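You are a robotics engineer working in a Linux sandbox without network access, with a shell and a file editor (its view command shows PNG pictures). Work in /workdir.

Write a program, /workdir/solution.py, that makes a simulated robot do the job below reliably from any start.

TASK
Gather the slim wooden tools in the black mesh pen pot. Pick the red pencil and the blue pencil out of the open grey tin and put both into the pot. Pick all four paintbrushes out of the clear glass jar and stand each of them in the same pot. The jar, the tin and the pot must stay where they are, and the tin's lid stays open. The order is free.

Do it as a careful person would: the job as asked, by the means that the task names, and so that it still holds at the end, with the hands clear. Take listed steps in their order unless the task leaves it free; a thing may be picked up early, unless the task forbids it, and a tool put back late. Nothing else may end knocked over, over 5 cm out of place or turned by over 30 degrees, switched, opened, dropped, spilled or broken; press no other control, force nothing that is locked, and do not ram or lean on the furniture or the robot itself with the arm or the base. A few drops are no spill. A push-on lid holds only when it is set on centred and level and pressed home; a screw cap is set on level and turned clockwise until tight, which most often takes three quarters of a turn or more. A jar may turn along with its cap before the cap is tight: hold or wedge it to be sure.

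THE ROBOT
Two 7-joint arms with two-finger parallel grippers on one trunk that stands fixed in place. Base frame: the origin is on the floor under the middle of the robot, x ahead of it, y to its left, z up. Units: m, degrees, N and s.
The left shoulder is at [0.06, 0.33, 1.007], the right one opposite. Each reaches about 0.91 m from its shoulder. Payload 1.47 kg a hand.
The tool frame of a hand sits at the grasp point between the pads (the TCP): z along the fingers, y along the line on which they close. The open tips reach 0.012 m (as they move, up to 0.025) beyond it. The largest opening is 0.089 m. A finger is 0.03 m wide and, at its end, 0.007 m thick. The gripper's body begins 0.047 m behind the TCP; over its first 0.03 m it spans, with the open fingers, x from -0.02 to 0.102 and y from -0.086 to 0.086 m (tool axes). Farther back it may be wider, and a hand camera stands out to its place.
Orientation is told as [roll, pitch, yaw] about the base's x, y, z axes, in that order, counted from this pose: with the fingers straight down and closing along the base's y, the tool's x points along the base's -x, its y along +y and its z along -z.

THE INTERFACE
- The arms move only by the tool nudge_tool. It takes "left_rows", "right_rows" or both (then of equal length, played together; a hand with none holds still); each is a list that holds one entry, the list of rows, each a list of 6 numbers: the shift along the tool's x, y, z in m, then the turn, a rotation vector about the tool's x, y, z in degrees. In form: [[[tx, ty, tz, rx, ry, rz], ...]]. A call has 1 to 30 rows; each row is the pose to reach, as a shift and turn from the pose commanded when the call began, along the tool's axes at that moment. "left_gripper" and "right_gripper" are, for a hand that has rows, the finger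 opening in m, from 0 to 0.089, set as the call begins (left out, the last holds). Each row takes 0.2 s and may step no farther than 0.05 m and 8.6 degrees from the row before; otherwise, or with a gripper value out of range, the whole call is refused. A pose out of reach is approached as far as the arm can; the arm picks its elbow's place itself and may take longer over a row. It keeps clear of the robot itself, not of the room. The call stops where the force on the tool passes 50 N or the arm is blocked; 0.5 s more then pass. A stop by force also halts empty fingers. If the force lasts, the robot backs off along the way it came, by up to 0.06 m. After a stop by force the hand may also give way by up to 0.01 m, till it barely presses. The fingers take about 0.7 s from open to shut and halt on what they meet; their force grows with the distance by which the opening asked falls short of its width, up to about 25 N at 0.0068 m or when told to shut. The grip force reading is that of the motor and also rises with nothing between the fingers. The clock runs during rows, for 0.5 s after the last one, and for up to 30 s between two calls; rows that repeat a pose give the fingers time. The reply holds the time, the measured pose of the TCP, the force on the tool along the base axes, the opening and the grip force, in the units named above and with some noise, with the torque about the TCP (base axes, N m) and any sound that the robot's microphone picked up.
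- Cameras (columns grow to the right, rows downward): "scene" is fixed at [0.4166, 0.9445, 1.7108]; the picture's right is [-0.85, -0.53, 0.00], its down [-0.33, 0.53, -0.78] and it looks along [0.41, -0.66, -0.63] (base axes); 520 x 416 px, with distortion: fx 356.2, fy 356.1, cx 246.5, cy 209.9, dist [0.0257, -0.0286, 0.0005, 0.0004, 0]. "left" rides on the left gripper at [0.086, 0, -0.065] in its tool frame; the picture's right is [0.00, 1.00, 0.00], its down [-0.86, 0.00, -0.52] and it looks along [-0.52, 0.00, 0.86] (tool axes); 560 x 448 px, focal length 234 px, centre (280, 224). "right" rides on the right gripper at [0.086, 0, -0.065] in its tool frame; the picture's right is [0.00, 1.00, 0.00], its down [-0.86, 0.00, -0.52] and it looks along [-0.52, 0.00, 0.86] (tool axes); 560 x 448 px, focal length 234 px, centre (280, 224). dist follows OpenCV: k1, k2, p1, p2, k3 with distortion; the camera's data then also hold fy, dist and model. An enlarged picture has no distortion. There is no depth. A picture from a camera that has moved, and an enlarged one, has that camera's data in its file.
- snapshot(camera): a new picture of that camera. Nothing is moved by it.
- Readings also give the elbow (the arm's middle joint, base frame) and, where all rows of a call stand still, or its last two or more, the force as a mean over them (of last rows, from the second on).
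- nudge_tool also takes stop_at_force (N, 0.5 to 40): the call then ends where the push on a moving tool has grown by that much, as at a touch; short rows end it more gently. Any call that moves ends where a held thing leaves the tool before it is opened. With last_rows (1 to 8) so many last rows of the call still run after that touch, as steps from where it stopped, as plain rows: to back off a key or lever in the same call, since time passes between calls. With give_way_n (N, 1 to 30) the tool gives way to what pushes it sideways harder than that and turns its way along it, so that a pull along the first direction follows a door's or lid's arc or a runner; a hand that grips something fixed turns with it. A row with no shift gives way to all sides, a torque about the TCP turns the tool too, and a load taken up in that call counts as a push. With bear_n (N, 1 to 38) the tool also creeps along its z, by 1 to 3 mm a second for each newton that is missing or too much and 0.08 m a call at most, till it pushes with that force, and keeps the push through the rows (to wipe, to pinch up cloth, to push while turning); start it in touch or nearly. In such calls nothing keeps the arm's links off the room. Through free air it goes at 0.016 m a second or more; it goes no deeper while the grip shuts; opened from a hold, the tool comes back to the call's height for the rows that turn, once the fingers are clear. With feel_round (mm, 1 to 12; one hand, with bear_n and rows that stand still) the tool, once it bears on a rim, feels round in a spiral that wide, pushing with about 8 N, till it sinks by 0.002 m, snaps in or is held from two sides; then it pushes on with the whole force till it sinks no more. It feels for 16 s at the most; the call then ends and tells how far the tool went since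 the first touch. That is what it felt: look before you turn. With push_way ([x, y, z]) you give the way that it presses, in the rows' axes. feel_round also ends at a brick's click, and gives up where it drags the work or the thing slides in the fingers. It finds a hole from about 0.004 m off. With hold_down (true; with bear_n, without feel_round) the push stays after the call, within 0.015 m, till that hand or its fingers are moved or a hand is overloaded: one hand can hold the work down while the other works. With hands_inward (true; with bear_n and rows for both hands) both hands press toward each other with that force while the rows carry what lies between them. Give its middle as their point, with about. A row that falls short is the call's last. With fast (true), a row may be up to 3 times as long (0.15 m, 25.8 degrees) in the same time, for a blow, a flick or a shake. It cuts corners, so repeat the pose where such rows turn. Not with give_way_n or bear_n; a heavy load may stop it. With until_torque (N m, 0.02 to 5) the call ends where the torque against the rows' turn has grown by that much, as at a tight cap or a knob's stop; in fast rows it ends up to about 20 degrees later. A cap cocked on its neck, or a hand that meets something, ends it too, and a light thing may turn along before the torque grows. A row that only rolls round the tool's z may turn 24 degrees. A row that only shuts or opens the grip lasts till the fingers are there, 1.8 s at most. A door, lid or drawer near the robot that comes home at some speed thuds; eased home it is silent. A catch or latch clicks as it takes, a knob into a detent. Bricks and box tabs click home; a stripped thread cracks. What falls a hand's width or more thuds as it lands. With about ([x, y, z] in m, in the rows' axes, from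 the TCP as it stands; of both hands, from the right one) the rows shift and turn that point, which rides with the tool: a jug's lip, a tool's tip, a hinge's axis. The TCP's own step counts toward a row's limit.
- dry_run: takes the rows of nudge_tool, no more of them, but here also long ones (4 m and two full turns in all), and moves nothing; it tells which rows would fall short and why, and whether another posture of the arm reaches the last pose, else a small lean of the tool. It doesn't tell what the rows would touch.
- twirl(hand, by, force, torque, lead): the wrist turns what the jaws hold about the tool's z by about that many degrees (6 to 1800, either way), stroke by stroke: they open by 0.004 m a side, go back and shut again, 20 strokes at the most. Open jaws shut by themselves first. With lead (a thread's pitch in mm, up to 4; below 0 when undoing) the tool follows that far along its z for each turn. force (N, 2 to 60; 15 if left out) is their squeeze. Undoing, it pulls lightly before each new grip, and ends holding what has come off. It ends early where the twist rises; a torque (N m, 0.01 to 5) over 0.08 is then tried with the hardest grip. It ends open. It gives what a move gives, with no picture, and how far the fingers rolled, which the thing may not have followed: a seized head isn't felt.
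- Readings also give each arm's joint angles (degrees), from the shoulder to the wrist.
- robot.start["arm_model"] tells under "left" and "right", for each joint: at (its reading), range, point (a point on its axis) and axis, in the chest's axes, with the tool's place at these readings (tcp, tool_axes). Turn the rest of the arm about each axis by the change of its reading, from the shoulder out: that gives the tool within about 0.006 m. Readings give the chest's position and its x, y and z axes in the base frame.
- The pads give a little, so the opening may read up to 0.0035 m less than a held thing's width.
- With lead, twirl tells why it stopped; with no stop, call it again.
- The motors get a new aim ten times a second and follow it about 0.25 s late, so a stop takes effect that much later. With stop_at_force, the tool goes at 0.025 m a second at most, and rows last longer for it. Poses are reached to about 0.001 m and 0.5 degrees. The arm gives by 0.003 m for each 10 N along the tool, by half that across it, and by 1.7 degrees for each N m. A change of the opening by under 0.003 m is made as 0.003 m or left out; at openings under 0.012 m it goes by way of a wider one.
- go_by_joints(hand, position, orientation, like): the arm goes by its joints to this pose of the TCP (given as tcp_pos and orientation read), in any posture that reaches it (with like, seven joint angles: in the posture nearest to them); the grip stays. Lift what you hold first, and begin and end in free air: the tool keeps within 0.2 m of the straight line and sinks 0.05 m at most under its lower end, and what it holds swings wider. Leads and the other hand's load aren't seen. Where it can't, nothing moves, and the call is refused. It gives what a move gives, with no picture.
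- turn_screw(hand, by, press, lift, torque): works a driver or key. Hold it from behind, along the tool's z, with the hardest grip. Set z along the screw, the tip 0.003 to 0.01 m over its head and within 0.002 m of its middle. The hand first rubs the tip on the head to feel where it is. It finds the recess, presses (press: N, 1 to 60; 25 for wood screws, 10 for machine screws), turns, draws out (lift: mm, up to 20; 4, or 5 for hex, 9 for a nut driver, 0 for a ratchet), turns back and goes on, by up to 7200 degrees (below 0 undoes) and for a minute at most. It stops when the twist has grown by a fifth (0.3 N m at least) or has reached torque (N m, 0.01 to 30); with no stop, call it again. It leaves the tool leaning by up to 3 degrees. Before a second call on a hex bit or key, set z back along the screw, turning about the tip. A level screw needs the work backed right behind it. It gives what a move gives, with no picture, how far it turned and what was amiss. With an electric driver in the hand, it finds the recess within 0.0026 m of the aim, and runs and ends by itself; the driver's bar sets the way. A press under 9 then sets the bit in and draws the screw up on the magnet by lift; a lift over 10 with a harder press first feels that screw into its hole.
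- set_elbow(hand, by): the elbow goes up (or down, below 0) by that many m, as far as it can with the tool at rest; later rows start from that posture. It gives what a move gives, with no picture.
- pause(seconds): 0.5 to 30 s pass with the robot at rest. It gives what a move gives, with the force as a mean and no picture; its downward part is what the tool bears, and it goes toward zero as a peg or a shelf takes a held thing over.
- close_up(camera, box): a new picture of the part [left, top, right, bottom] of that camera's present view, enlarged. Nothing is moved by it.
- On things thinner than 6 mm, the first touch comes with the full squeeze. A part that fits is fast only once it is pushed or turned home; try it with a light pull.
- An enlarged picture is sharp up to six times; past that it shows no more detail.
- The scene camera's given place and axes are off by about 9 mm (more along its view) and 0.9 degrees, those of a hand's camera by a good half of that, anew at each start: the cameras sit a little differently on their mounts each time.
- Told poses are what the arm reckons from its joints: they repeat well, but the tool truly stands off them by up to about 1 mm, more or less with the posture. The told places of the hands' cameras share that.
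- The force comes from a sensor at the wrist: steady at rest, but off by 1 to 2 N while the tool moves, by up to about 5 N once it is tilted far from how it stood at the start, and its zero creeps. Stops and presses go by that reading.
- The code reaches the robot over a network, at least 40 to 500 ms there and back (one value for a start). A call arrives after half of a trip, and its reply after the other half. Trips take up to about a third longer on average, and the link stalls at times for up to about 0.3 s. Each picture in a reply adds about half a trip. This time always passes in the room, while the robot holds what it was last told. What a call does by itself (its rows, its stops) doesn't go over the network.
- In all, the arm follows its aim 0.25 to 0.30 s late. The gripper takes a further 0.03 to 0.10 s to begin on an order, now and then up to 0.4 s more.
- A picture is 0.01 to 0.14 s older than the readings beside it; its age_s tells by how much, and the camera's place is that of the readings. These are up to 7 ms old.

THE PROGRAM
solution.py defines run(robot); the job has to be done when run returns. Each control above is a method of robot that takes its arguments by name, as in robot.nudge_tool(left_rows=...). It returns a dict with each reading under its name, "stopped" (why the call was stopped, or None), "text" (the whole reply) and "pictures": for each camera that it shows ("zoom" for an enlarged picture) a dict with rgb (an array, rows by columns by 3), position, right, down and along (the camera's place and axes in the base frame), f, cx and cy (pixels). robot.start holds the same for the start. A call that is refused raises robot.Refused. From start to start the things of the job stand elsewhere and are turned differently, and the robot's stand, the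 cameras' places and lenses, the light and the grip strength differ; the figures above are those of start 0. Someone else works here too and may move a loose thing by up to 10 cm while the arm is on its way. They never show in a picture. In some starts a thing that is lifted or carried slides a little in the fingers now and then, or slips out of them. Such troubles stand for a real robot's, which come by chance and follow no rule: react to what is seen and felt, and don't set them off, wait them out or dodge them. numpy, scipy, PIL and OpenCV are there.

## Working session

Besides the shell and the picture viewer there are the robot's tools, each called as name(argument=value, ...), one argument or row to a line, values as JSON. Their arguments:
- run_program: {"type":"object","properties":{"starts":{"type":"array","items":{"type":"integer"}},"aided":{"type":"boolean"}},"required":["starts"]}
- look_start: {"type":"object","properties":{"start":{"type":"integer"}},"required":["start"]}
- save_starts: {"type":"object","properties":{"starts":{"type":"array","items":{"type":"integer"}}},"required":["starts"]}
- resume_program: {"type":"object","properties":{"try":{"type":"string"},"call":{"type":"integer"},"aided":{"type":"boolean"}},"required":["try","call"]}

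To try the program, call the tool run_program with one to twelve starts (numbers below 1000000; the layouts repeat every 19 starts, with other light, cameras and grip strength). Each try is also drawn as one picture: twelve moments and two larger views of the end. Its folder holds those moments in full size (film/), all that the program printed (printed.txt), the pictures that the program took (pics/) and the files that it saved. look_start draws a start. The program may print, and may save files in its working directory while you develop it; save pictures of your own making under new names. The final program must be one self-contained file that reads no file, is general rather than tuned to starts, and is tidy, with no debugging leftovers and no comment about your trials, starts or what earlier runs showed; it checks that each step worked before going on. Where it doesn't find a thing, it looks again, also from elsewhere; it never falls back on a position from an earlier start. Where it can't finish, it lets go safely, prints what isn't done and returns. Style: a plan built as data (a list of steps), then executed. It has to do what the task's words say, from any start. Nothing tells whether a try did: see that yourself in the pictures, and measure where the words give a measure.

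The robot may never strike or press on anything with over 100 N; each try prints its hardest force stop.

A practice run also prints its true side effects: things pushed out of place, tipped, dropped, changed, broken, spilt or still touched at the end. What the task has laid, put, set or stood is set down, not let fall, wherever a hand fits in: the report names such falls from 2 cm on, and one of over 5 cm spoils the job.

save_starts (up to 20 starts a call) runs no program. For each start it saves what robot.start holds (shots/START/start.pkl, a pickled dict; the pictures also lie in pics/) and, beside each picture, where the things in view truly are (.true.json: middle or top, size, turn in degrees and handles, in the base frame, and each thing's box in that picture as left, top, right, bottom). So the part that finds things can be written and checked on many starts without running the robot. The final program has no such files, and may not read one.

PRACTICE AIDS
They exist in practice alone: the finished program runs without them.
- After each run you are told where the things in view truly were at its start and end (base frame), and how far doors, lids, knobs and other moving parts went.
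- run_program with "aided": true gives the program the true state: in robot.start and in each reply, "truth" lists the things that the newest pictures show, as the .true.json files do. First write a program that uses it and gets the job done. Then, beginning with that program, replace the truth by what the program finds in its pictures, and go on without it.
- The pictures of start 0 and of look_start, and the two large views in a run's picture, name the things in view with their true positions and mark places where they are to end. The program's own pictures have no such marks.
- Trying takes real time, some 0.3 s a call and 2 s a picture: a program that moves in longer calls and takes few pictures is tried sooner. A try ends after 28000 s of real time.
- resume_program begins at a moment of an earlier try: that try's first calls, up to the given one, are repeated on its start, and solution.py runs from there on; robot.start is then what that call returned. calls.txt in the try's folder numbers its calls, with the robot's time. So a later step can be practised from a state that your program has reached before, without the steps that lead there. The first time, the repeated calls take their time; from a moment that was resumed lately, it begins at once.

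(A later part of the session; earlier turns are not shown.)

run_program(
  starts=[126,132,133,134,135,136,137,138,139,140,141,142],
  aided=false,
)

```text
start 126: the program ran to its end; ended at 809 s after 324 calls; force stops 0; side effects: none; picture: runs/037_start126/film.png
truly, at the start (base frame, m): art brush middle [0.631, -0.23, 0.926], turned -72.0 degrees; pen pot top [0.696, -0.087, 0.804], turned 100.0 degrees; display stand middle [1.253, 0.605, 0.935], turned -90.0 degrees; art brush middle [0.642, -0.224, 0.926], turned -40.0 degrees; art brush middle [0.647, -0.207, 0.926], turned 7.0 degrees; art brush middle [0.64, -0.197, 0.924], turned 4.0 degrees; pencil middle [0.622, 0.27, 0.806], turned -90.0 degrees; pencil middle [0.588, 0.27, 0.806], turned -90.0 degrees
truly, at the end (base frame, m): art brush middle [0.724, -0.072, 0.898], turned 9.0 degrees; pen pot top [0.696, -0.087, 0.804], turned 100.0 degrees; display stand middle [1.253, 0.605, 0.935], turned -90.0 degrees; art brush middle [0.727, -0.096, 0.9], turned 11.0 degrees; art brush middle [0.72, -0.065, 0.901], turned 13.0 degrees; art brush middle [0.72, -0.107, 0.899], turned -18.0 degrees; pencil middle [0.712, -0.081, 0.876], turned 7.0 degrees; pencil middle [0.714, -0.092, 0.878], turned 14.0 degrees; cash tin lid middle [0.706, 0.27, 0.924], turned to 105.0 degrees (shut 0.0, open 105.0); brush jar middle [0.625, -0.21, 0.875], turned -90.0 degrees; cash tin middle [0.622, 0.27, 0.829], turned -90.0 degrees
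truly, parts that move: cash tin lid turns from 0 (shut) to 105 (open) degrees: 105 at the start, 105 to 105 on the way, 105 at the end; tag topper punch lever turns from 0 (shut) to 11 (open) degrees: -0 at the start, -0 to -0 on the way, -0 at the end
Setback in trying to put the first pencil into the pot: the left hand did not get there (stopped in row 13 (left hand): the held thing left the tool; the commanded pose is now the measured one)

start 132: the program ran to its end; ended at 727 s after 284 calls; force stops 0; side effects: none; picture: runs/037_start132/film.png
truly, at the start (base frame, m): art brush middle [0.631, -0.23, 0.926], turned -72.0 degrees; display stand middle [1.219, 0.599, 0.935], turned 88.0 degrees; art brush middle [0.642, -0.224, 0.926], turned -40.0 degrees; art brush middle [0.647, -0.207, 0.926], turned 7.0 degrees; art brush middle [0.64, -0.196, 0.924], turned 4.0 degrees; pencil middle [0.622, 0.27, 0.806], turned -90.0 degrees; pencil middle [0.588, 0.27, 0.806], turned -90.0 degrees
truly, at the end (base frame, m): art brush middle [0.698, 0.079, 0.897], turned 14.0 degrees; pen pot top [0.671, 0.062, 0.804], turned 151.0 degrees; display stand middle [1.219, 0.599, 0.935], turned 88.0 degrees; art brush middle [0.701, 0.058, 0.898], turned 10.0 degrees; art brush middle [0.692, 0.085, 0.9], turned 20.0 degrees; art brush middle [0.701, 0.049, 0.901], turned 6.0 degrees; pencil middle [0.688, 0.061, 0.876], turned 14.0 degrees; pencil middle [0.686, 0.068, 0.876], turned 13.0 degrees; cash tin lid middle [0.706, 0.27, 0.924], turned to 105.0 degrees (shut 0.0, open 105.0); brush jar middle [0.625, -0.21, 0.875], turned -90.0 degrees; cash tin middle [0.622, 0.27, 0.829], turned -90.0 degrees
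truly, parts that move: cash tin lid turns from 0 (shut) to 105 (open) degrees: 105 at the start, 105 to 105 on the way, 105 at the end; tag topper punch lever turns from 0 (shut) to 11 (open) degrees: -0 at the start, -0 to -0 on the way, -0 at the end

start 133: the program ran to its end; ended at 676 s after 290 calls; force stops 0; side effects: none; picture: runs/037_start133/film.png
truly, at the start (base frame, m): art brush middle [0.681, -0.28, 0.926], turned -72.0 degrees; pen pot top [0.579, -0.202, 0.804], turned 10.0 degrees; display stand middle [1.288, 0.561, 0.935], turned 101.0 degrees; art brush middle [0.692, -0.274, 0.926], turned -40.0 degrees; art brush middle [0.697, -0.257, 0.926], turned 7.0 degrees; art brush middle [0.69, -0.247, 0.924], turned 4.0 degrees; pencil middle [0.672, 0.22, 0.806], turned -90.0 degrees; pencil middle [0.638, 0.22, 0.806], turned -90.0 degrees
truly, at the end (base frame, m): art brush middle [0.608, -0.208, 0.897], turned -2.0 degrees; pen pot top [0.579, -0.202, 0.804], turned 10.0 degrees; display stand middle [1.288, 0.561, 0.935], turned 101.0 degrees; art brush middle [0.606, -0.216, 0.899], turned -6.0 degrees; art brush middle [0.606, -0.186, 0.9], turned 3.0 degrees; art brush middle [0.604, -0.225, 0.901], turned -13.0 degrees; pencil middle [0.595, -0.201, 0.876], turned 2.0 degrees; pencil middle [0.595, -0.194, 0.876], turned 1.0 degrees; pen pot middle [0.579, -0.202, 0.849], turned 10.0 degrees; brush jar middle [0.675, -0.26, 0.875], turned -90.0 degrees
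truly, parts that move: cash tin lid turns from 0 (shut) to 105 (open) degrees: 105 at the start, 105 to 105 on the way, 105 at the end; tag topper punch lever turns from 0 (shut) to 11 (open) degrees: -0 at the start, -0 to -0 on the way, -0 at the end

start 134: the program ran to its end; ended at 640 s after 282 calls; force stops 0; side effects: none; picture: runs/037_start134/film.png
truly, at the start (base frame, m): art brush middle [0.631, -0.23, 0.926], turned -72.0 degrees; pen pot top [0.556, 0.093, 0.804], turned -180.0 degrees; display stand middle [1.253, 0.605, 0.935], turned -90.0 degrees; art brush middle [0.642, -0.224, 0.926], turned -40.0 degrees; art brush middle [0.647, -0.207, 0.926], turned 7.0 degrees; art brush middle [0.64, -0.197, 0.924], turned 4.0 degrees; pencil middle [0.622, 0.27, 0.806], turned -90.0 degrees; pencil middle [0.588, 0.27, 0.806], turned -90.0 degrees; pen pot middle [0.556, 0.093, 0.849], turned -180.0 degrees; cash tin lid middle [0.706, 0.27, 0.924], turned to 105.0 degrees (shut 0.0, open 105.0)
truly, at the end (base frame, m): art brush middle [0.583, 0.107, 0.898], turned 40.0 degrees; pen pot top [0.556, 0.093, 0.804], turned -180.0 degrees; display stand middle [1.253, 0.605, 0.935], turned -90.0 degrees; art brush middle [0.586, 0.1, 0.899], turned 35.0 degrees; art brush middle [0.567, 0.122, 0.9], turned 43.0 degrees; art brush middle [0.589, 0.093, 0.901], turned 30.0 degrees; pencil middle [0.568, 0.103, 0.876], turned 43.0 degrees; pencil middle [0.563, 0.109, 0.876], turned 43.0 degrees; cash tin lid middle [0.706, 0.27, 0.924], turned to 105.0 degrees (shut 0.0, open 105.0); brush jar middle [0.625, -0.21, 0.875], turned -90.0 degrees; cash tin middle [0.622, 0.27, 0.829], turned -90.0 degrees
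truly, parts that move: cash tin lid turns from 0 (shut) to 105 (open) degrees: 105 at the start, 105 to 105 on the way, 105 at the end; tag topper punch lever turns from 0 (shut) to 11 (open) degrees: -0 at the start, -0 to -0 on the way, -0 at the end

start 135: the program ran to its end; ended at 688 s after 288 calls; force stops 0; side effects: none; picture: runs/037_start135/film.png
truly, at the start (base frame, m): art brush middle [0.631, -0.18, 0.926], turned -72.0 degrees; pen pot top [0.664, 0.021, 0.804], turned 79.0 degrees; display stand middle [1.241, 0.7, 0.935], turned 88.0 degrees; art brush middle [0.642, -0.174, 0.926], turned -40.0 degrees; art brush middle [0.647, -0.157, 0.926], turned 7.0 degrees; art brush middle [0.64, -0.146, 0.924], turned 4.0 degrees; pencil middle [0.622, 0.32, 0.806], turned -90.0 degrees; pencil middle [0.588, 0.32, 0.806], turned -90.0 degrees
truly, at the end (base frame, m): art brush middle [0.691, 0.037, 0.897], turned 17.0 degrees; pen pot top [0.664, 0.021, 0.804], turned 79.0 degrees; display stand middle [1.241, 0.7, 0.935], turned 88.0 degrees; art brush middle [0.681, 0.049, 0.901], turned 28.0 degrees; art brush middle [0.697, 0.015, 0.9], turned 17.0 degrees; art brush middle [0.686, 0.044, 0.899], turned 20.0 degrees; pencil middle [0.679, 0.026, 0.876], turned 16.0 degrees; pencil middle [0.682, 0.018, 0.877], turned 18.0 degrees; cash tin lid middle [0.706, 0.32, 0.924], turned to 105.0 degrees (shut 0.0, open 105.0); cash tin middle [0.622, 0.32, 0.829], turned -90.0 degrees
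truly, parts that move: cash tin lid turns from 0 (shut) to 105 (open) degrees: 105 at the start, 105 to 105 on the way, 105 at the end; tag topper punch lever turns from 0 (shut) to 11 (open) degrees: -0 at the start, -0 to -0 on the way, -0 at the end

start 136: the program ran to its end; ended at 722 s after 293 calls; force stops 0; side effects: none; picture: runs/037_start136/film.png
truly, at the start (base frame, m): art brush middle [0.681, -0.23, 0.926], turned -72.0 degrees; pen pot top [0.647, 0.079, 0.804], turned 141.0 degrees; display stand middle [1.303, 0.605, 0.935], turned -90.0 degrees; art brush middle [0.692, -0.224, 0.926], turned -40.0 degrees; art brush middle [0.697, -0.207, 0.926], turned 7.0 degrees; art brush middle [0.69, -0.197, 0.924], turned 4.0 degrees; pencil middle [0.672, 0.27, 0.806], turned -90.0 degrees; pencil middle [0.638, 0.27, 0.806], turned -90.0 degrees; pen pot middle [0.647, 0.079, 0.849], turned 141.0 degrees
truly, at the end (base frame, m): art brush middle [0.676, 0.09, 0.897], turned 33.0 degrees; pen pot top [0.647, 0.079, 0.804], turned 141.0 degrees; display stand middle [1.303, 0.605, 0.935], turned -90.0 degrees; art brush middle [0.661, 0.107, 0.899], turned 36.0 degrees; art brush middle [0.679, 0.081, 0.899], turned 33.0 degrees; art brush middle [0.655, 0.112, 0.901], turned 42.0 degrees; pencil middle [0.661, 0.088, 0.876], turned 37.0 degrees; pencil middle [0.656, 0.094, 0.876], turned 37.0 degrees
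truly, parts that move: cash tin lid turns from 0 (shut) to 105 (open) degrees: 105 at the start, 105 to 105 on the way, 105 at the end; tag topper punch lever turns from 0 (shut) to 11 (open) degrees: -0 at the start, -0 to -0 on the way, -0 at the end

start 137: the program ran to its end; ended at 823 s after 291 calls; force stops 0; side effects: none; picture: runs/037_start137/film.png
truly, at the start (base frame, m): art brush middle [0.581, -0.23, 0.926], turned -72.0 degrees; pen pot top [0.614, -0.044, 0.804], turned -52.0 degrees; display stand middle [1.203, 0.605, 0.935], turned -90.0 degrees; art brush middle [0.592, -0.224, 0.926], turned -40.0 degrees; art brush middle [0.597, -0.207, 0.926], turned 7.0 degrees; art brush middle [0.59, -0.197, 0.924], turned 4.0 degrees; pencil middle [0.572, 0.27, 0.806], turned -90.0 degrees; pencil middle [0.538, 0.27, 0.806], turned -90.0 degrees; cash tin lid middle [0.656, 0.27, 0.924], turned to 105.0 degrees (shut 0.0, open 105.0)
truly, at the end (base frame, m): art brush middle [0.645, -0.039, 0.897], turned 17.0 degrees; pen pot top [0.614, -0.044, 0.804], turned -52.0 degrees; display stand middle [1.203, 0.605, 0.935], turned -90.0 degrees; art brush middle [0.644, -0.047, 0.899], turned 13.0 degrees; art brush middle [0.644, -0.055, 0.9], turned 8.0 degrees; art brush middle [0.635, -0.019, 0.9], turned 18.0 degrees; pencil middle [0.629, -0.037, 0.876], turned 20.0 degrees; pencil middle [0.626, -0.03, 0.876], turned 20.0 degrees; cash tin lid middle [0.656, 0.27, 0.924], turned to 105.0 degrees (shut 0.0, open 105.0); brush jar middle [0.575, -0.21, 0.875], turned -90.0 degrees; cash tin middle [0.572, 0.27, 0.829], turned -90.0 degrees
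truly, parts that move: cash tin lid turns from 0 (shut) to 105 (open) degrees: 105 at the start, 105 to 105 on the way, 105 at the end; tag topper punch lever turns from 0 (shut) to 11 (open) degrees: -0 at the start, -0 to -0 on the way, -0 at the end

start 138: the program ran to its end; ended at 663 s after 285 calls; force stops 0; side effects: none; picture: runs/037_start138/film.png
truly, at the start (base frame, m): art brush middle [0.631, -0.23, 0.926], turned -72.0 degrees; pen pot top [0.634, -0.064, 0.804], turned 83.0 degrees; display stand middle [1.235, 0.604, 0.935], turned 95.0 degrees; art brush middle [0.642, -0.224, 0.926], turned -40.0 degrees; art brush middle [0.647, -0.207, 0.926], turned 7.0 degrees; art brush middle [0.64, -0.197, 0.924], turned 4.0 degrees; pencil middle [0.622, 0.27, 0.806], turned -90.0 degrees; pencil middle [0.588, 0.27, 0.806], turned -90.0 degrees
truly, at the end (base frame, m): art brush middle [0.664, -0.053, 0.897], turned 3.0 degrees; pen pot top [0.634, -0.064, 0.804], turned 83.0 degrees; display stand middle [1.235, 0.604, 0.935], turned 95.0 degrees; art brush middle [0.663, -0.074, 0.899], turned -1.0 degrees; art brush middle [0.66, -0.046, 0.9], turned 8.0 degrees; art brush middle [0.661, -0.082, 0.9], turned -6.0 degrees; pencil middle [0.651, -0.069, 0.876], turned 2.0 degrees; pencil middle [0.65, -0.061, 0.876], turned 2.0 degrees; cash tin lid middle [0.706, 0.27, 0.924], turned to 105.0 degrees (shut 0.0, open 105.0); brush jar middle [0.625, -0.21, 0.875], turned -90.0 degrees; cash tin middle [0.622, 0.27, 0.829], turned -90.0 degrees
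truly, parts that move: cash tin lid turns from 0 (shut) to 105 (open) degrees: 105 at the start, 105 to 105 on the way, 105 at the end; tag topper punch lever turns from 0 (shut) to 11 (open) degrees: -0 at the start, -0 to -0 on the way, -0 at the end

start 139: the program ran to its end; ended at 677 s after 288 calls; force stops 0; side effects: none; picture: runs/037_start139/film.png
truly, at the start (base frame, m): art brush middle [0.581, -0.28, 0.926], turned -72.0 degrees; pen pot top [0.546, -0.049, 0.804], turned -58.0 degrees; display stand middle [1.203, 0.555, 0.935], turned -90.0 degrees; art brush middle [0.592, -0.274, 0.926], turned -40.0 degrees; art brush middle [0.597, -0.257, 0.926], turned 7.0 degrees; art brush middle [0.59, -0.247, 0.924], turned 4.0 degrees; pencil middle [0.572, 0.22, 0.806], turned -90.0 degrees; pencil middle [0.538, 0.22, 0.806], turned -90.0 degrees; cash tin lid middle [0.656, 0.22, 0.924], turned to 105.0 degrees (shut 0.0, open 105.0); pen pot middle [0.546, -0.049, 0.849], turned -58.0 degrees; cash tin middle [0.572, 0.22, 0.829], turned -90.0 degrees
truly, at the end (base frame, m): art brush middle [0.577, -0.055, 0.898], turned 9.0 degrees; pen pot top [0.546, -0.049, 0.804], turned -58.0 degrees; display stand middle [1.203, 0.555, 0.935], turned -90.0 degrees; art brush middle [0.575, -0.064, 0.901], turned 4.0 degrees; art brush middle [0.563, -0.02, 0.899], turned 33.0 degrees; art brush middle [0.576, -0.047, 0.897], turned 13.0 degrees; pencil middle [0.561, -0.044, 0.876], turned 17.0 degrees; pencil middle [0.56, -0.031, 0.879], turned 5.0 degrees; brush jar middle [0.575, -0.26, 0.875], turned -90.0 degrees; cash tin lid middle [0.656, 0.22, 0.924], turned to 105.0 degrees (shut 0.0, open 105.0)
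truly, parts that move: cash tin lid turns from 0 (shut) to 105 (open) degrees: 105 at the start, 105 to 105 on the way, 105 at the end; tag topper punch lever turns from 0 (shut) to 11 (open) degrees: -0 at the start, -0 to -0 on the way, -0 at the end

start 140: the program ran to its end; ended at 688 s after 291 calls; force stops 0; side effects: none; picture: runs/037_start140/film.png
truly, at the start (base frame, m): art brush middle [0.581, -0.23, 0.926], turned -72.0 degrees; pen pot top [0.631, -0.065, 0.804], turned -50.0 degrees; display stand middle [1.236, 0.654, 0.935], turned 91.0 degrees; art brush middle [0.592, -0.224, 0.926], turned -40.0 degrees; art brush middle [0.597, -0.207, 0.926], turned 7.0 degrees; art brush middle [0.59, -0.197, 0.924], turned 4.0 degrees; pencil middle [0.572, 0.27, 0.806], turned -90.0 degrees; pencil middle [0.538, 0.27, 0.806], turned -90.0 degrees; cash tin lid middle [0.656, 0.27, 0.924], turned to 105.0 degrees (shut 0.0, open 105.0)
truly, at the end (base frame, m): art brush middle [0.662, -0.065, 0.898], turned 13.0 degrees; pen pot top [0.631, -0.065, 0.804], turned -50.0 degrees; display stand middle [1.236, 0.654, 0.935], turned 91.0 degrees; art brush middle [0.663, -0.074, 0.901], turned 15.0 degrees; art brush middle [0.655, -0.043, 0.9], turned 13.0 degrees; art brush middle [0.655, -0.077, 0.904], turned 9.0 degrees; pencil middle [0.647, -0.062, 0.876], turned 16.0 degrees; pencil middle [0.645, -0.053, 0.877], turned 12.0 degrees; cash tin lid middle [0.656, 0.27, 0.924], turned to 105.0 degrees (shut 0.0, open 105.0); brush jar middle [0.575, -0.21, 0.875], turned -90.0 degrees; cash tin middle [0.572, 0.27, 0.829], turned -90.0 degrees
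truly, parts that move: cash tin lid turns from 0 (shut) to 105 (open) degrees: 105 at the start, 105 to 105 on the way, 105 at the end; tag topper punch lever turns from 0 (shut) to 11 (open) degrees: -0 at the start, -0 to -0 on the way, -0 at the end

start 141: the program ran to its end; ended at 927 s after 405 calls; force stops 0; side effects: none; picture: runs/037_start141/film.png
truly, at the start (base frame, m): art brush middle [0.581, -0.23, 0.926], turned -72.0 degrees; display stand middle [1.203, 0.605, 0.935], turned -90.0 degrees; art brush middle [0.592, -0.224, 0.926], turned -40.0 degrees; art brush middle [0.597, -0.207, 0.926], turned 7.0 degrees; art brush middle [0.59, -0.197, 0.924], turned 4.0 degrees; pencil middle [0.572, 0.27, 0.806], turned -90.0 degrees; pencil middle [0.538, 0.27, 0.806], turned -90.0 degrees; cash tin lid middle [0.656, 0.27, 0.924], turned to 105.0 degrees (shut 0.0, open 105.0); brush jar middle [0.575, -0.21, 0.875], turned -90.0 degrees; cash tin middle [0.572, 0.27, 0.829], turned -90.0 degrees; pen pot middle [0.699, 0.101, 0.849], turned -95.0 degrees
truly, at the end (base frame, m): art brush middle [0.73, 0.106, 0.898], turned 28.0 degrees; pen pot top [0.699, 0.101, 0.804], turned -95.0 degrees; display stand middle [1.203, 0.605, 0.935], turned -90.0 degrees; art brush middle [0.72, 0.126, 0.899], turned 28.0 degrees; art brush middle [0.713, 0.132, 0.902], turned 30.0 degrees; art brush middle [0.732, 0.097, 0.9], turned 24.0 degrees; pencil middle [0.714, 0.107, 0.876], turned 25.0 degrees; pencil middle [0.711, 0.114, 0.877], turned 25.0 degrees; cash tin lid middle [0.656, 0.27, 0.924], turned to 105.0 degrees (shut 0.0, open 105.0); brush jar middle [0.575, -0.21, 0.875], turned -90.0 degrees; cash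 tin middle [0.572, 0.27, 0.829], turned -90.0 degrees
truly, parts that move: cash tin lid turns from 0 (shut) to 105 (open) degrees: 105 at the start, 105 to 105 on the way, 105 at the end; tag topper punch lever turns from 0 (shut) to 11 (open) degrees: -0 at the start, -0 to -0 on the way, -0 at the end
Setback in trying to put the first pencil into the pot: the left hand did not get there (stopped in row 4 (left hand): the held thing left the tool; the commanded pose is now the measured one)
Setback in trying to stand the first paintbrush in the pot: the right hand did not get there (stopped in row 17 (right hand): the held thing left the tool; the commanded pose is now the measured one)
Setback in trying to stand the second paintbrush in the pot: the red brush did not go down into the pot

start 142: the program ran to its end; ended at 750 s after 331 calls; force stops 0; side effects: none; picture: runs/037_start142/film.png
truly, at the start (base frame, m): art brush middle [0.681, -0.23, 0.926], turned -72.0 degrees; pen pot top [0.575, -0.178, 0.804], turned -170.0 degrees; display stand middle [1.334, 0.611, 0.935], turned -94.0 degrees; art brush middle [0.692, -0.224, 0.926], turned -40.0 degrees; art brush middle [0.697, -0.207, 0.926], turned 7.0 degrees; art brush middle [0.69, -0.197, 0.924], turned 4.0 degrees; pencil middle [0.672, 0.27, 0.806], turned -90.0 degrees; pencil middle [0.638, 0.27, 0.806], turned -90.0 degrees; pen pot middle [0.575, -0.178, 0.849], turned -170.0 degrees; brush jar middle [0.675, -0.21, 0.875], turned -90.0 degrees
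truly, at the end (base frame, m): art brush middle [0.604, -0.18, 0.897], turned -2.0 degrees; pen pot top [0.575, -0.178, 0.804], turned -170.0 degrees; display stand middle [1.334, 0.611, 0.935], turned -94.0 degrees; art brush middle [0.604, -0.188, 0.897], turned -7.0 degrees; art brush middle [0.6, -0.196, 0.899], turned -9.0 degrees; art brush middle [0.598, -0.203, 0.901], turned -15.0 degrees; pencil middle [0.591, -0.173, 0.876], turned 1.0 degrees; pencil middle [0.593, -0.163, 0.879], turned -8.0 degrees
truly, parts that move: cash tin lid turns from 0 (shut) to 105 (open) degrees: 105 at the start, 105 to 105 on the way, 105 at the end; tag topper punch lever turns from 0 (shut) to 11 (open) degrees: -0 at the start, -0 to -0 on the way, -0 at the end
Setback in trying to put the second pencil into the pot: the left hand did not get there (stopped in row 6 (left hand): the held thing left the tool; the commanded pose is now the measured one)
```

View /workdir/runs/037_start141/film.png

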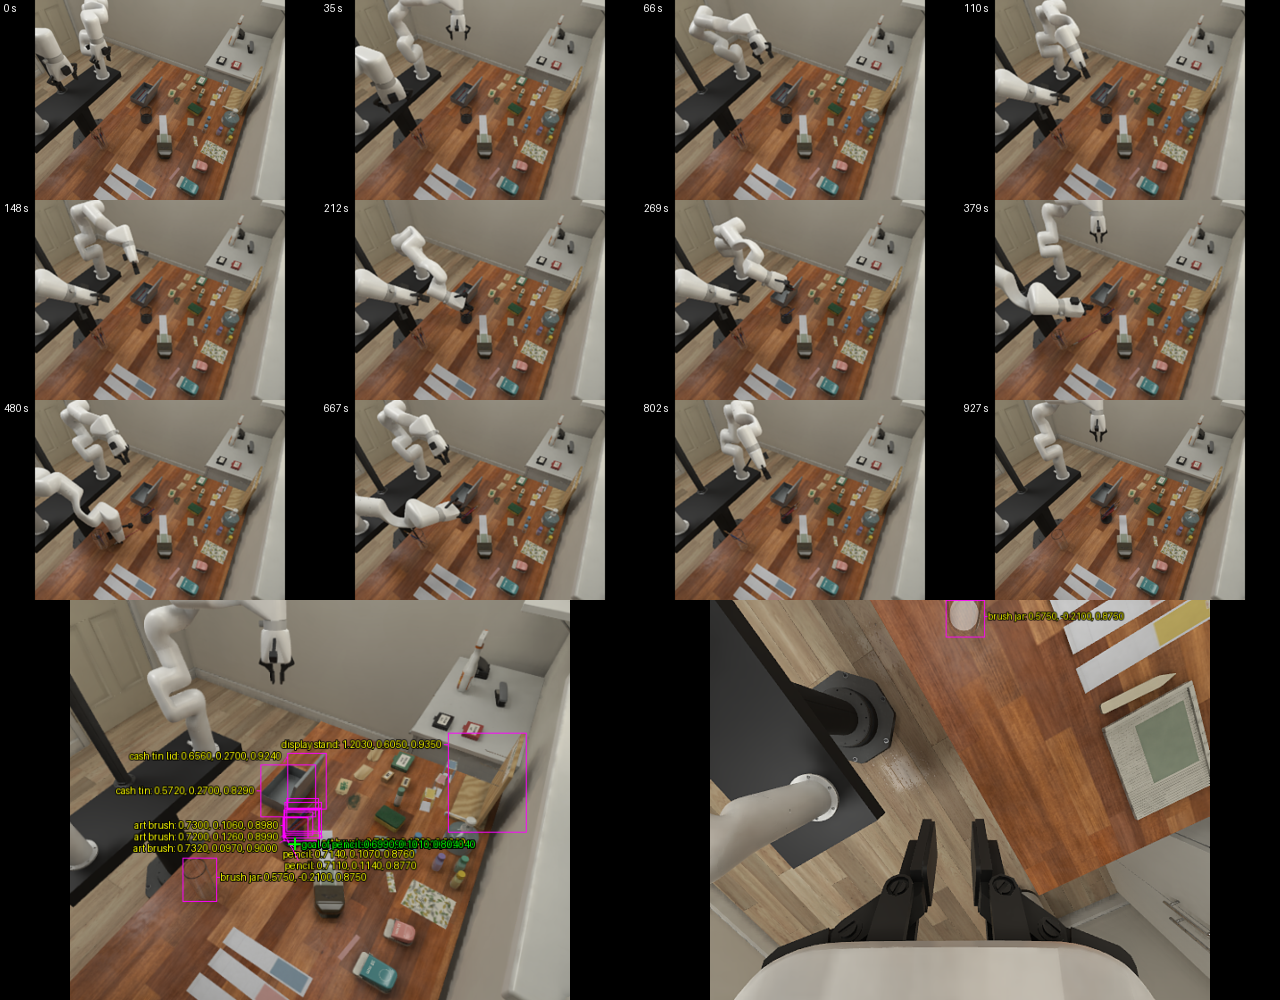

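```bash
cd /workdir && cp solution.py dev/sol_037_final.py && cmp solution.py runs/037_start141/solution.py
```

```text
(no output)
```

run_program(
  starts=[143,144,145,146,147,148,149,150,151,152,153,154],
  aided=false,
)

```text
start 143: the program ran to its end; ended at 844 s after 346 calls; force stops 0; side effects: none; picture: runs/038_start143/film.png
truly, at the start (base frame, m): art brush middle [0.631, -0.23, 0.926], turned -72.0 degrees; pen pot top [0.747, 0.133, 0.804], turned 175.0 degrees; display stand middle [1.251, 0.586, 0.935], turned -109.0 degrees; art brush middle [0.642, -0.224, 0.926], turned -40.0 degrees; art brush middle [0.647, -0.207, 0.926], turned 7.0 degrees; art brush middle [0.64, -0.197, 0.924], turned 4.0 degrees; pencil middle [0.622, 0.27, 0.806], turned -90.0 degrees; pencil middle [0.588, 0.27, 0.806], turned -90.0 degrees; brush jar middle [0.625, -0.21, 0.875], turned -90.0 degrees
truly, at the end (base frame, m): art brush middle [0.776, 0.139, 0.897], turned 16.0 degrees; pen pot top [0.747, 0.133, 0.804], turned 175.0 degrees; display stand middle [1.251, 0.586, 0.935], turned -109.0 degrees; art brush middle [0.778, 0.13, 0.898], turned 14.0 degrees; art brush middle [0.777, 0.121, 0.901], turned 10.0 degrees; art brush middle [0.767, 0.16, 0.9], turned 26.0 degrees; pencil middle [0.762, 0.141, 0.876], turned 20.0 degrees; pencil middle [0.759, 0.148, 0.877], turned 20.0 degrees; cash tin lid middle [0.706, 0.27, 0.924], turned to 105.0 degrees (shut 0.0, open 105.0); cash tin middle [0.622, 0.27, 0.829], turned -90.0 degrees; brush jar middle [0.625, -0.21, 0.875], turned -90.0 degrees
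truly, parts that move: cash tin lid turns from 0 (shut) to 105 (open) degrees: 105 at the start, 105 to 105 on the way, 105 at the end; tag topper punch lever turns from 0 (shut) to 11 (open) degrees: -0 at the start, -0 to -0 on the way, -0 at the end
Setback in trying to stand the fourth paintbrush in the pot: the left hand did not get there (stopped in row 14 (left hand): the held thing left the tool; the commanded pose is now the measured one)

start 144: the program ran to its end; ended at 754 s after 289 calls; force stops 0; side effects: none; picture: runs/038_start144/film.png
truly, at the start (base frame, m): art brush middle [0.581, -0.23, 0.926], turned -72.0 degrees; pen pot top [0.547, 0.039, 0.804], turned -68.0 degrees; display stand middle [1.169, 0.624, 0.935], turned 92.0 degrees; art brush middle [0.592, -0.224, 0.926], turned -40.0 degrees; art brush middle [0.597, -0.207, 0.926], turned 7.0 degrees; art brush middle [0.59, -0.197, 0.924], turned 4.0 degrees; pencil middle [0.572, 0.27, 0.806], turned -90.0 degrees; pencil middle [0.538, 0.27, 0.806], turned -90.0 degrees; pen pot middle [0.547, 0.039, 0.849], turned -68.0 degrees; cash tin lid middle [0.656, 0.27, 0.924], turned to 105.0 degrees (shut 0.0, open 105.0); cash tin middle [0.572, 0.27, 0.829], turned -90.0 degrees
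truly, at the end (base frame, m): art brush middle [0.572, 0.058, 0.898], turned 14.0 degrees; pen pot top [0.547, 0.039, 0.804], turned -68.0 degrees; display stand middle [1.169, 0.624, 0.935], turned 92.0 degrees; art brush middle [0.579, 0.034, 0.9], turned 17.0 degrees; art brush middle [0.567, 0.065, 0.901], turned 19.0 degrees; art brush middle [0.554, 0.07, 0.899], turned 50.0 degrees; pencil middle [0.562, 0.048, 0.877], turned 13.0 degrees; pencil middle [0.566, 0.036, 0.877], turned 21.0 degrees; cash tin lid middle [0.657, 0.27, 0.924], turned to 105.0 degrees (shut 0.0, open 105.0); brush jar middle [0.575, -0.21, 0.875], turned -90.0 degrees; cash tin middle [0.573, 0.27, 0.829], turned -90.0 degrees
truly, parts that move: cash tin lid turns from 0 (shut) to 105 (open) degrees: 105 at the start, 105 to 105 on the way, 105 at the end; tag topper punch lever turns from 0 (shut) to 11 (open) degrees: -0 at the start, -0 to -0 on the way, -0 at the end

start 145: the program ran to its end; ended at 979 s after 443 calls; force stops 0; side effects: none; picture: runs/038_start145/film.png
truly, at the start (base frame, m): art brush middle [0.631, -0.23, 0.926], turned -72.0 degrees; pen pot top [0.696, -0.087, 0.804], turned 100.0 degrees; display stand middle [1.253, 0.605, 0.935], turned -90.0 degrees; art brush middle [0.642, -0.224, 0.926], turned -40.0 degrees; art brush middle [0.647, -0.207, 0.926], turned 7.0 degrees; art brush middle [0.64, -0.197, 0.924], turned 4.0 degrees; pencil middle [0.622, 0.27, 0.806], turned -90.0 degrees; pencil middle [0.588, 0.27, 0.806], turned -90.0 degrees; cash tin lid middle [0.706, 0.27, 0.924], turned to 105.0 degrees (shut 0.0, open 105.0); cash tin middle [0.622, 0.27, 0.829], turned -90.0 degrees
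truly, at the end (base frame, m): art brush middle [0.704, -0.117, 0.898], turned -61.0 degrees; pen pot top [0.696, -0.087, 0.804], turned 100.0 degrees; display stand middle [1.253, 0.605, 0.935], turned -90.0 degrees; art brush middle [0.695, -0.12, 0.902], turned -57.0 degrees; art brush middle [0.727, -0.098, 0.9], turned -50.0 degrees; art brush middle [0.722, -0.104, 0.899], turned -57.0 degrees; pencil middle [0.702, -0.102, 0.876], turned -56.0 degrees; pencil middle [0.709, -0.099, 0.876], turned -57.0 degrees; cash tin lid middle [0.706, 0.27, 0.924], turned to 105.0 degrees (shut 0.0, open 105.0); brush jar middle [0.625, -0.21, 0.875], turned -90.0 degrees; cash tin middle [0.622, 0.27, 0.829], turned -90.0 degrees
truly, parts that move: cash tin lid turns from 0 (shut) to 105 (open) degrees: 105 at the start, 105 to 105 on the way, 105 at the end; tag topper punch lever turns from 0 (shut) to 11 (open) degrees: -0 at the start, -0 to -0 on the way, -0 at the end
Setback in trying to stand the third paintbrush in the pot: the right hand did not get there (stopped in row 15 (right hand): the held thing left the tool; the commanded pose is now the measured one)
Setback in trying to stand the fourth paintbrush in the pot: the fingers did not close on the blue brush alone
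Setback in trying to stand the fourth paintbrush in the pot: there was no room to take the blue brush

start 146: the program ran to its end; ended at 783 s after 282 calls; force stops 0; side effects: none; picture: runs/038_start146/film.png
truly, at the start (base frame, m): art brush middle [0.631, -0.28, 0.926], turned -72.0 degrees; pen pot top [0.547, -0.095, 0.804], turned -77.0 degrees; display stand middle [1.253, 0.555, 0.935], turned -90.0 degrees; art brush middle [0.642, -0.274, 0.926], turned -40.0 degrees; art brush middle [0.647, -0.257, 0.926], turned 7.0 degrees; art brush middle [0.64, -0.247, 0.924], turned 4.0 degrees; pencil middle [0.622, 0.22, 0.806], turned -90.0 degrees; pencil middle [0.588, 0.22, 0.806], turned -90.0 degrees; cash tin lid middle [0.706, 0.22, 0.924], turned to 105.0 degrees (shut 0.0, open 105.0); pen pot middle [0.547, -0.095, 0.849], turned -77.0 degrees
truly, at the end (base frame, m): art brush middle [0.577, -0.095, 0.898], turned 14.0 degrees; pen pot top [0.547, -0.095, 0.804], turned -77.0 degrees; display stand middle [1.253, 0.555, 0.935], turned -90.0 degrees; art brush middle [0.578, -0.102, 0.899], turned 9.0 degrees; art brush middle [0.573, -0.077, 0.901], turned 5.0 degrees; art brush middle [0.576, -0.11, 0.902], turned 5.0 degrees; pencil middle [0.563, -0.092, 0.876], turned 18.0 degrees; pencil middle [0.557, -0.09, 0.88], turned -4.0 degrees; brush jar middle [0.625, -0.26, 0.875], turned -90.0 degrees; cash tin lid middle [0.706, 0.22, 0.924], turned to 105.0 degrees (shut 0.0, open 105.0)
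truly, parts that move: cash tin lid turns from 0 (shut) to 105 (open) degrees: 105 at the start, 105 to 105 on the way, 105 at the end; tag topper punch lever turns from 0 (shut) to 11 (open) degrees: -0 at the start, -0 to -0 on the way, -0 at the end

start 147: the program ran to its end; ended at 763 s after 289 calls; force stops 0; side effects: none; picture: runs/038_start147/film.png
truly, at the start (base frame, m): art brush middle [0.681, -0.18, 0.926], turned -72.0 degrees; pen pot top [0.741, 0.126, 0.804], turned 138.0 degrees; display stand middle [1.309, 0.63, 0.935], turned -86.0 degrees; art brush middle [0.692, -0.174, 0.926], turned -40.0 degrees; art brush middle [0.697, -0.157, 0.926], turned 7.0 degrees; art brush middle [0.69, -0.147, 0.924], turned 4.0 degrees; pencil middle [0.672, 0.32, 0.806], turned -90.0 degrees; pencil middle [0.638, 0.32, 0.806], turned -90.0 degrees
truly, at the end (base frame, m): art brush middle [0.77, 0.137, 0.897], turned 21.0 degrees; pen pot top [0.742, 0.126, 0.804], turned 138.0 degrees; display stand middle [1.309, 0.63, 0.935], turned -86.0 degrees; art brush middle [0.714, 0.14, 0.898], turned 133.0 degrees; art brush middle [0.772, 0.116, 0.9], turned 10.0 degrees; art brush middle [0.757, 0.156, 0.902], turned 25.0 degrees; pencil middle [0.754, 0.137, 0.876], turned 25.0 degrees; pencil middle [0.751, 0.144, 0.877], turned 25.0 degrees; cash tin lid middle [0.756, 0.32, 0.924], turned to 105.0 degrees (shut 0.0, open 105.0)
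truly, parts that move: cash tin lid turns from 0 (shut) to 105 (open) degrees: 105 at the start, 105 to 105 on the way, 105 at the end; tag topper punch lever turns from 0 (shut) to 11 (open) degrees: -0 at the start, -0 to -0 on the way, -0 at the end

start 148: the program ran to its end; ended at 721 s after 290 calls; force stops 0; side effects: none; picture: runs/038_start148/film.png
truly, at the start (base frame, m): art brush middle [0.631, -0.23, 0.926], turned -72.0 degrees; pen pot top [0.628, 0.108, 0.804], turned 155.0 degrees; display stand middle [1.253, 0.605, 0.935], turned -90.0 degrees; art brush middle [0.642, -0.224, 0.926], turned -40.0 degrees; art brush middle [0.647, -0.207, 0.926], turned 7.0 degrees; art brush middle [0.64, -0.197, 0.924], turned 4.0 degrees; pencil middle [0.622, 0.27, 0.806], turned -90.0 degrees; pencil middle [0.588, 0.27, 0.806], turned -90.0 degrees; pen pot middle [0.628, 0.108, 0.849], turned 155.0 degrees; cash tin lid middle [0.706, 0.27, 0.924], turned to 105.0 degrees (shut 0.0, open 105.0); cash tin middle [0.622, 0.27, 0.829], turned -90.0 degrees
truly, at the end (base frame, m): art brush middle [0.653, 0.127, 0.897], turned 18.0 degrees; pen pot top [0.628, 0.108, 0.804], turned 155.0 degrees; display stand middle [1.253, 0.605, 0.935], turned -90.0 degrees; art brush middle [0.659, 0.105, 0.899], turned 16.0 degrees; art brush middle [0.648, 0.132, 0.9], turned 25.0 degrees; art brush middle [0.659, 0.096, 0.901], turned 10.0 degrees; pencil middle [0.645, 0.108, 0.876], turned 18.0 degrees; pencil middle [0.643, 0.114, 0.876], turned 18.0 degrees; cash tin lid middle [0.706, 0.27, 0.924], turned to 105.0 degrees (shut 0.0, open 105.0); brush jar middle [0.625, -0.21, 0.875], turned -90.0 degrees; cash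 tin middle [0.622, 0.27, 0.829], turned -90.0 degrees
truly, parts that move: cash tin lid turns from 0 (shut) to 105 (open) degrees: 105 at the start, 105 to 105 on the way, 105 at the end; tag topper punch lever turns from 0 (shut) to 11 (open) degrees: -0 at the start, -0 to -0 on the way, -0 at the end

start 149: the program ran to its end; ended at 723 s after 278 calls; force stops 0; side effects: none; picture: runs/038_start149/film.png
truly, at the start (base frame, m): art brush middle [0.581, -0.18, 0.926], turned -72.0 degrees; pen pot top [0.524, -0.017, 0.804], turned -73.0 degrees; display stand middle [1.167, 0.635, 0.935], turned 89.0 degrees; art brush middle [0.592, -0.174, 0.926], turned -40.0 degrees; art brush middle [0.597, -0.157, 0.926], turned 7.0 degrees; art brush middle [0.59, -0.147, 0.924], turned 4.0 degrees; pencil middle [0.572, 0.32, 0.806], turned -90.0 degrees; pencil middle [0.538, 0.32, 0.806], turned -90.0 degrees; pen pot middle [0.524, -0.017, 0.849], turned -73.0 degrees; brush jar middle [0.575, -0.16, 0.875], turned -90.0 degrees; cash tin lid middle [0.656, 0.32, 0.924], turned to 105.0 degrees (shut 0.0, open 105.0); cash tin middle [0.572, 0.32, 0.829], turned -90.0 degrees
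truly, at the end (base frame, m): art brush middle [0.553, -0.012, 0.897], turned 17.0 degrees; pen pot top [0.524, -0.017, 0.804], turned -73.0 degrees; display stand middle [1.167, 0.635, 0.935], turned 89.0 degrees; art brush middle [0.555, -0.019, 0.898], turned 12.0 degrees; art brush middle [0.554, -0.027, 0.901], turned 9.0 degrees; art brush middle [0.545, 0.009, 0.9], turned 17.0 degrees; pencil middle [0.538, -0.009, 0.876], turned 19.0 degrees; pencil middle [0.536, -0.002, 0.877], turned 19.0 degrees; cash tin lid middle [0.656, 0.32, 0.924], turned to 105.0 degrees (shut 0.0, open 105.0); cash tin middle [0.572, 0.32, 0.829], turned -90.0 degrees
truly, parts that move: cash tin lid turns from 0 (shut) to 105 (open) degrees: 105 at the start, 105 to 105 on the way, 105 at the end; tag topper punch lever turns from 0 (shut) to 11 (open) degrees: -0 at the start, -0 to -0 on the way, -0 at the end

start 150: the program ran to its end; ended at 701 s after 296 calls; force stops 0; side effects: none; picture: runs/038_start150/film.png
truly, at the start (base frame, m): art brush middle [0.581, -0.23, 0.926], turned -72.0 degrees; pen pot top [0.612, -0.044, 0.804], turned -100.0 degrees; display stand middle [1.203, 0.605, 0.935], turned -90.0 degrees; art brush middle [0.592, -0.224, 0.926], turned -40.0 degrees; art brush middle [0.597, -0.207, 0.926], turned 7.0 degrees; art brush middle [0.59, -0.197, 0.924], turned 4.0 degrees; pencil middle [0.572, 0.27, 0.806], turned -90.0 degrees; pencil middle [0.538, 0.27, 0.806], turned -90.0 degrees; brush jar middle [0.575, -0.21, 0.875], turned -90.0 degrees; cash tin lid middle [0.656, 0.27, 0.924], turned to 105.0 degrees (shut 0.0, open 105.0); pen pot middle [0.612, -0.044, 0.849], turned -100.0 degrees
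truly, at the end (base frame, m): art brush middle [0.642, -0.033, 0.897], turned 0.0 degrees; pen pot top [0.612, -0.044, 0.804], turned -100.0 degrees; display stand middle [1.203, 0.605, 0.935], turned -90.0 degrees; art brush middle [0.638, -0.064, 0.9], turned -10.0 degrees; art brush middle [0.64, -0.026, 0.9], turned 5.0 degrees; art brush middle [0.641, -0.056, 0.899], turned -5.0 degrees; pencil middle [0.628, -0.049, 0.876], turned 0.0 degrees; pencil middle [0.628, -0.041, 0.876], turned -1.0 degrees; cash tin lid middle [0.656, 0.27, 0.924], turned to 105.0 degrees (shut 0.0, open 105.0); brush jar middle [0.575, -0.21, 0.875], turned -90.0 degrees; cash tin middle [0.572, 0.27, 0.829], turned -90.0 degrees
truly, parts that move: cash tin lid turns from 0 (shut) to 105 (open) degrees: 105 at the start, 105 to 105 on the way, 105 at the end; tag topper punch lever turns from 0 (shut) to 11 (open) degrees: -0 at the start, -0 to -0 on the way, -0 at the end
Setback in trying to put the second pencil into the pot: the pot or the held tool has moved

start 151: the program ran to its end; ended at 3392 s after 1542 calls; force stops 0; side effects: none; picture: runs/038_start151/film.png
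truly, at the start (base frame, m): art brush middle [0.631, -0.23, 0.926], turned -72.0 degrees; display stand middle [1.22, 0.599, 0.935], turned 87.0 degrees; art brush middle [0.642, -0.224, 0.926], turned -40.0 degrees; art brush middle [0.647, -0.207, 0.926], turned 7.0 degrees; art brush middle [0.64, -0.197, 0.924], turned 4.0 degrees; pencil middle [0.622, 0.27, 0.806], turned -90.0 degrees; pencil middle [0.588, 0.27, 0.806], turned -90.0 degrees; pen pot middle [0.671, 0.062, 0.849], turned 151.0 degrees; cash tin lid middle [0.706, 0.27, 0.924], turned to 105.0 degrees (shut 0.0, open 105.0); cash tin middle [0.622, 0.27, 0.829], turned -90.0 degrees
truly, at the end (base frame, m): art brush middle [0.699, 0.076, 0.897], turned 10.0 degrees; pen pot top [0.671, 0.062, 0.804], turned 151.0 degrees; display stand middle [1.22, 0.599, 0.935], turned 87.0 degrees; art brush middle [0.779, 0.06, 0.804], turned -144.0 degrees; art brush middle [0.702, 0.053, 0.899], turned 11.0 degrees; art brush middle [0.695, 0.084, 0.899], turned 14.0 degrees; pencil middle [0.688, 0.059, 0.876], turned 10.0 degrees; pencil middle [0.686, 0.066, 0.876], turned 10.0 degrees; cash tin lid middle [0.706, 0.27, 0.924], turned to 105.0 degrees (shut 0.0, open 105.0); brush jar middle [0.625, -0.21, 0.875], turned -90.0 degrees; cash tin middle [0.622, 0.27, 0.829], turned -90.0 degrees
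truly, parts that move: cash tin lid turns from 0 (shut) to 105 (open) degrees: 105 at the start, 105 to 105 on the way, 105 at the end; tag topper punch lever turns from 0 (shut) to 11 (open) degrees: -0 at the start, -0 to -0 on the way, -0 at the end
nd the fourth paintbrush in the pot: there was no room to take the black brush
Setback in trying to stand the fourth paintbrush in the pot: there was no room to take the black brush
Setback in trying to stand the fourth paintbrush in the pot: there was no room to take the black brush
Setback in trying to stand the fourth paintbrush in the pot: there was no room to take the black brush
Setback in trying to stand the fourth paintbrush in the pot: there was no room to take the black brush
Setback in trying to stand the fourth paintbrush in the pot: there was no room to take the black brush
Setback in trying to stand the fourth paintbrush in the pot: there was no room to take the black brush
Setback in trying to stand the fourth paintbrush in the pot: there was no room to take the black brush
Setback in trying to stand the fourth paintbrush in the pot: there was no room to take the black brush
Setback in trying to see all six tools stand in the pot: it is not seen
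Setback in trying to see all six tools stand in the pot: there was no room to take the black brush
Setback in trying to see all six tools stand in the pot: there was no room to take the black brush
Setback in trying to see all six tools stand in the pot: there was no room to take the black brush
Setback in trying to see all six tools stand in the pot: there was no room to take the black brush
Setback in trying to see all six tools stand in the pot: it is not seen
Setback in trying to see all six tools stand in the pot: there was no room to take the black brush
Setback in trying to see all six tools stand in the pot: there was no room to take the black brush
Setback in trying to see all six tools stand in the pot: there was no room to take the black brush
Setback in trying to see all six tools stand in the pot: there was no room to take the black brush
Setback in trying to see all six tools stand in the pot: there was no room to take the black brush
Setback in trying to see all six tools stand in the pot: there was no room to take the black brush
Setback in trying to see all six tools stand in the pot: there was no room to take the black brush
Setback in trying to see all six tools stand in the pot: there was no room to take the black brush
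Setback in trying to see all six tools stand in the pot: it is not seen
Setback in trying to see all six tools stand in the pot: there was no room to take the black brush
Not done: stand the fourth paintbrush in the pot
Not done: see all six tools stand in the pot

start 152: the program ran to its end; ended at 662 s after 291 calls; force stops 0; side effects: none; picture: runs/038_start152/film.png
truly, at the start (base frame, m): art brush middle [0.681, -0.28, 0.926], turned -72.0 degrees; pen pot top [0.579, -0.202, 0.804], turned 10.0 degrees; display stand middle [1.288, 0.561, 0.935], turned 101.0 degrees; art brush middle [0.692, -0.274, 0.926], turned -40.0 degrees; art brush middle [0.697, -0.257, 0.926], turned 7.0 degrees; art brush middle [0.69, -0.246, 0.924], turned 4.0 degrees; pencil middle [0.672, 0.22, 0.806], turned -90.0 degrees; pencil middle [0.638, 0.22, 0.806], turned -90.0 degrees
truly, at the end (base frame, m): art brush middle [0.61, -0.196, 0.897], turned -9.0 degrees; pen pot top [0.579, -0.202, 0.804], turned 10.0 degrees; display stand middle [1.288, 0.561, 0.935], turned 101.0 degrees; art brush middle [0.606, -0.217, 0.898], turned -12.0 degrees; art brush middle [0.607, -0.188, 0.9], turned -2.0 degrees; art brush middle [0.603, -0.226, 0.9], turned -17.0 degrees; pencil middle [0.595, -0.209, 0.876], turned -9.0 degrees; pencil middle [0.595, -0.202, 0.876], turned -9.0 degrees; pen pot middle [0.579, -0.202, 0.849], turned 10.0 degrees; brush jar middle [0.675, -0.26, 0.875], turned -90.0 degrees
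truly, parts that move: cash tin lid turns from 0 (shut) to 105 (open) degrees: 105 at the start, 105 to 105 on the way, 105 at the end; tag topper punch lever turns from 0 (shut) to 11 (open) degrees: -0 at the start, -0 to -0 on the way, -0 at the end

start 153: the program ran to its end; ended at 677 s after 284 calls; force stops 0; side effects: none; picture: runs/038_start153/film.png
truly, at the start (base frame, m): art brush middle [0.631, -0.23, 0.926], turned -72.0 degrees; pen pot top [0.556, 0.093, 0.804], turned -180.0 degrees; display stand middle [1.253, 0.605, 0.935], turned -90.0 degrees; art brush middle [0.642, -0.224, 0.926], turned -40.0 degrees; art brush middle [0.647, -0.207, 0.926], turned 7.0 degrees; art brush middle [0.64, -0.197, 0.924], turned 4.0 degrees; pencil middle [0.622, 0.27, 0.806], turned -90.0 degrees; pen pot middle [0.556, 0.093, 0.849], turned -180.0 degrees; cash tin lid middle [0.706, 0.27, 0.924], turned to 105.0 degrees (shut 0.0, open 105.0)
truly, at the end (base frame, m): art brush middle [0.587, 0.095, 0.898], turned 19.0 degrees; pen pot top [0.556, 0.093, 0.804], turned -180.0 degrees; display stand middle [1.253, 0.605, 0.935], turned -90.0 degrees; art brush middle [0.578, 0.116, 0.899], turned 21.0 degrees; art brush middle [0.572, 0.122, 0.901], turned 28.0 degrees; art brush middle [0.587, 0.087, 0.901], turned 15.0 degrees; pencil middle [0.572, 0.097, 0.876], turned 23.0 degrees; pencil middle [0.569, 0.104, 0.876], turned 22.0 degrees; cash tin lid middle [0.706, 0.27, 0.924], turned to 105.0 degrees (shut 0.0, open 105.0); brush jar middle [0.625, -0.21, 0.875], turned -90.0 degrees; cash tin middle [0.622, 0.27, 0.829], turned -90.0 degrees
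truly, parts that move: cash tin lid turns from 0 (shut) to 105 (open) degrees: 105 at the start, 105 to 105 on the way, 105 at the end; tag topper punch lever turns from 0 (shut) to 11 (open) degrees: -0 at the start, -0 to -0 on the way, -0 at the end

start 154: the program ran to its end; ended at 696 s after 282 calls; force stops 0; side effects: none; picture: runs/038_start154/film.png
truly, at the start (base frame, m): art brush middle [0.631, -0.18, 0.926], turned -72.0 degrees; pen pot top [0.664, 0.021, 0.804], turned 79.0 degrees; display stand middle [1.242, 0.699, 0.935], turned 88.0 degrees; art brush middle [0.642, -0.174, 0.926], turned -40.0 degrees; art brush middle [0.647, -0.157, 0.926], turned 7.0 degrees; art brush middle [0.64, -0.147, 0.924], turned 4.0 degrees; pencil middle [0.622, 0.32, 0.806], turned -90.0 degrees; pencil middle [0.588, 0.32, 0.806], turned -90.0 degrees
truly, at the end (base frame, m): art brush middle [0.695, 0.026, 0.897], turned 22.0 degrees; pen pot top [0.664, 0.021, 0.804], turned 79.0 degrees; display stand middle [1.242, 0.699, 0.935], turned 88.0 degrees; art brush middle [0.695, 0.018, 0.899], turned 16.0 degrees; art brush middle [0.678, 0.049, 0.9], turned 36.0 degrees; art brush middle [0.695, 0.011, 0.902], turned 12.0 degrees; pencil middle [0.678, 0.028, 0.876], turned 22.0 degrees; pencil middle [0.677, 0.04, 0.879], turned 9.0 degrees; cash tin lid middle [0.706, 0.32, 0.924], turned to 105.0 degrees (shut 0.0, open 105.0); cash tin middle [0.622, 0.32, 0.829], turned -90.0 degrees
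truly, parts that move: cash tin lid turns from 0 (shut) to 105 (open) degrees: 105 at the start, 105 to 105 on the way, 105 at the end; tag topper punch lever turns from 0 (shut) to 11 (open) degrees: -0 at the start, -0 to -0 on the way, -0 at the end
```

```bash
cd /workdir && uniq -c runs/038_start151/printed.txt | cut -c1-220 && ls runs/038_start151/film && ls runs/038_start151/pics | wc -l
```

```text
      1 Setback in trying to put the second pencil into the pot: the left hand did not get there (stopped in row 5 (left hand): the held thing left the tool; the commanded pose is now the measured one)
      1 Setback in trying to stand the second paintbrush in the pot: the right hand did not get there (stopped in row 20 (right hand): the held thing left the tool; the commanded pose is now the measured one)
      5 Setback in trying to stand the fourth paintbrush in the pot: there was no room to take the black brush
      1 Setback in trying to stand the fourth paintbrush in the pot: it is not seen
     10 Setback in trying to stand the fourth paintbrush in the pot: there was no room to take the black brush
      1 Setback in trying to see all six tools stand in the pot: it is not seen
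      4 Setback in trying to see all six tools stand in the pot: there was no room to take the black brush
      1 Setback in trying to see all six tools stand in the pot: it is not seen
      8 Setback in trying to see all six tools stand in the pot: there was no room to take the black brush
      1 Setback in trying to see all six tools stand in the pot: it is not seen
      1 Setback in trying to see all six tools stand in the pot: there was no room to take the black brush
      1 Not done: stand the fourth paintbrush in the pot
      1 Not done: see all six tools stand in the pot
00_0s.png
01_68s.png
02_164s.png
03_264s.png
04_537s.png
05_836s.png
06_1145s.png
07_1416s.png
08_1942s.png
09_2394s.png
10_3105s.png
11_3392s.png
1296
```

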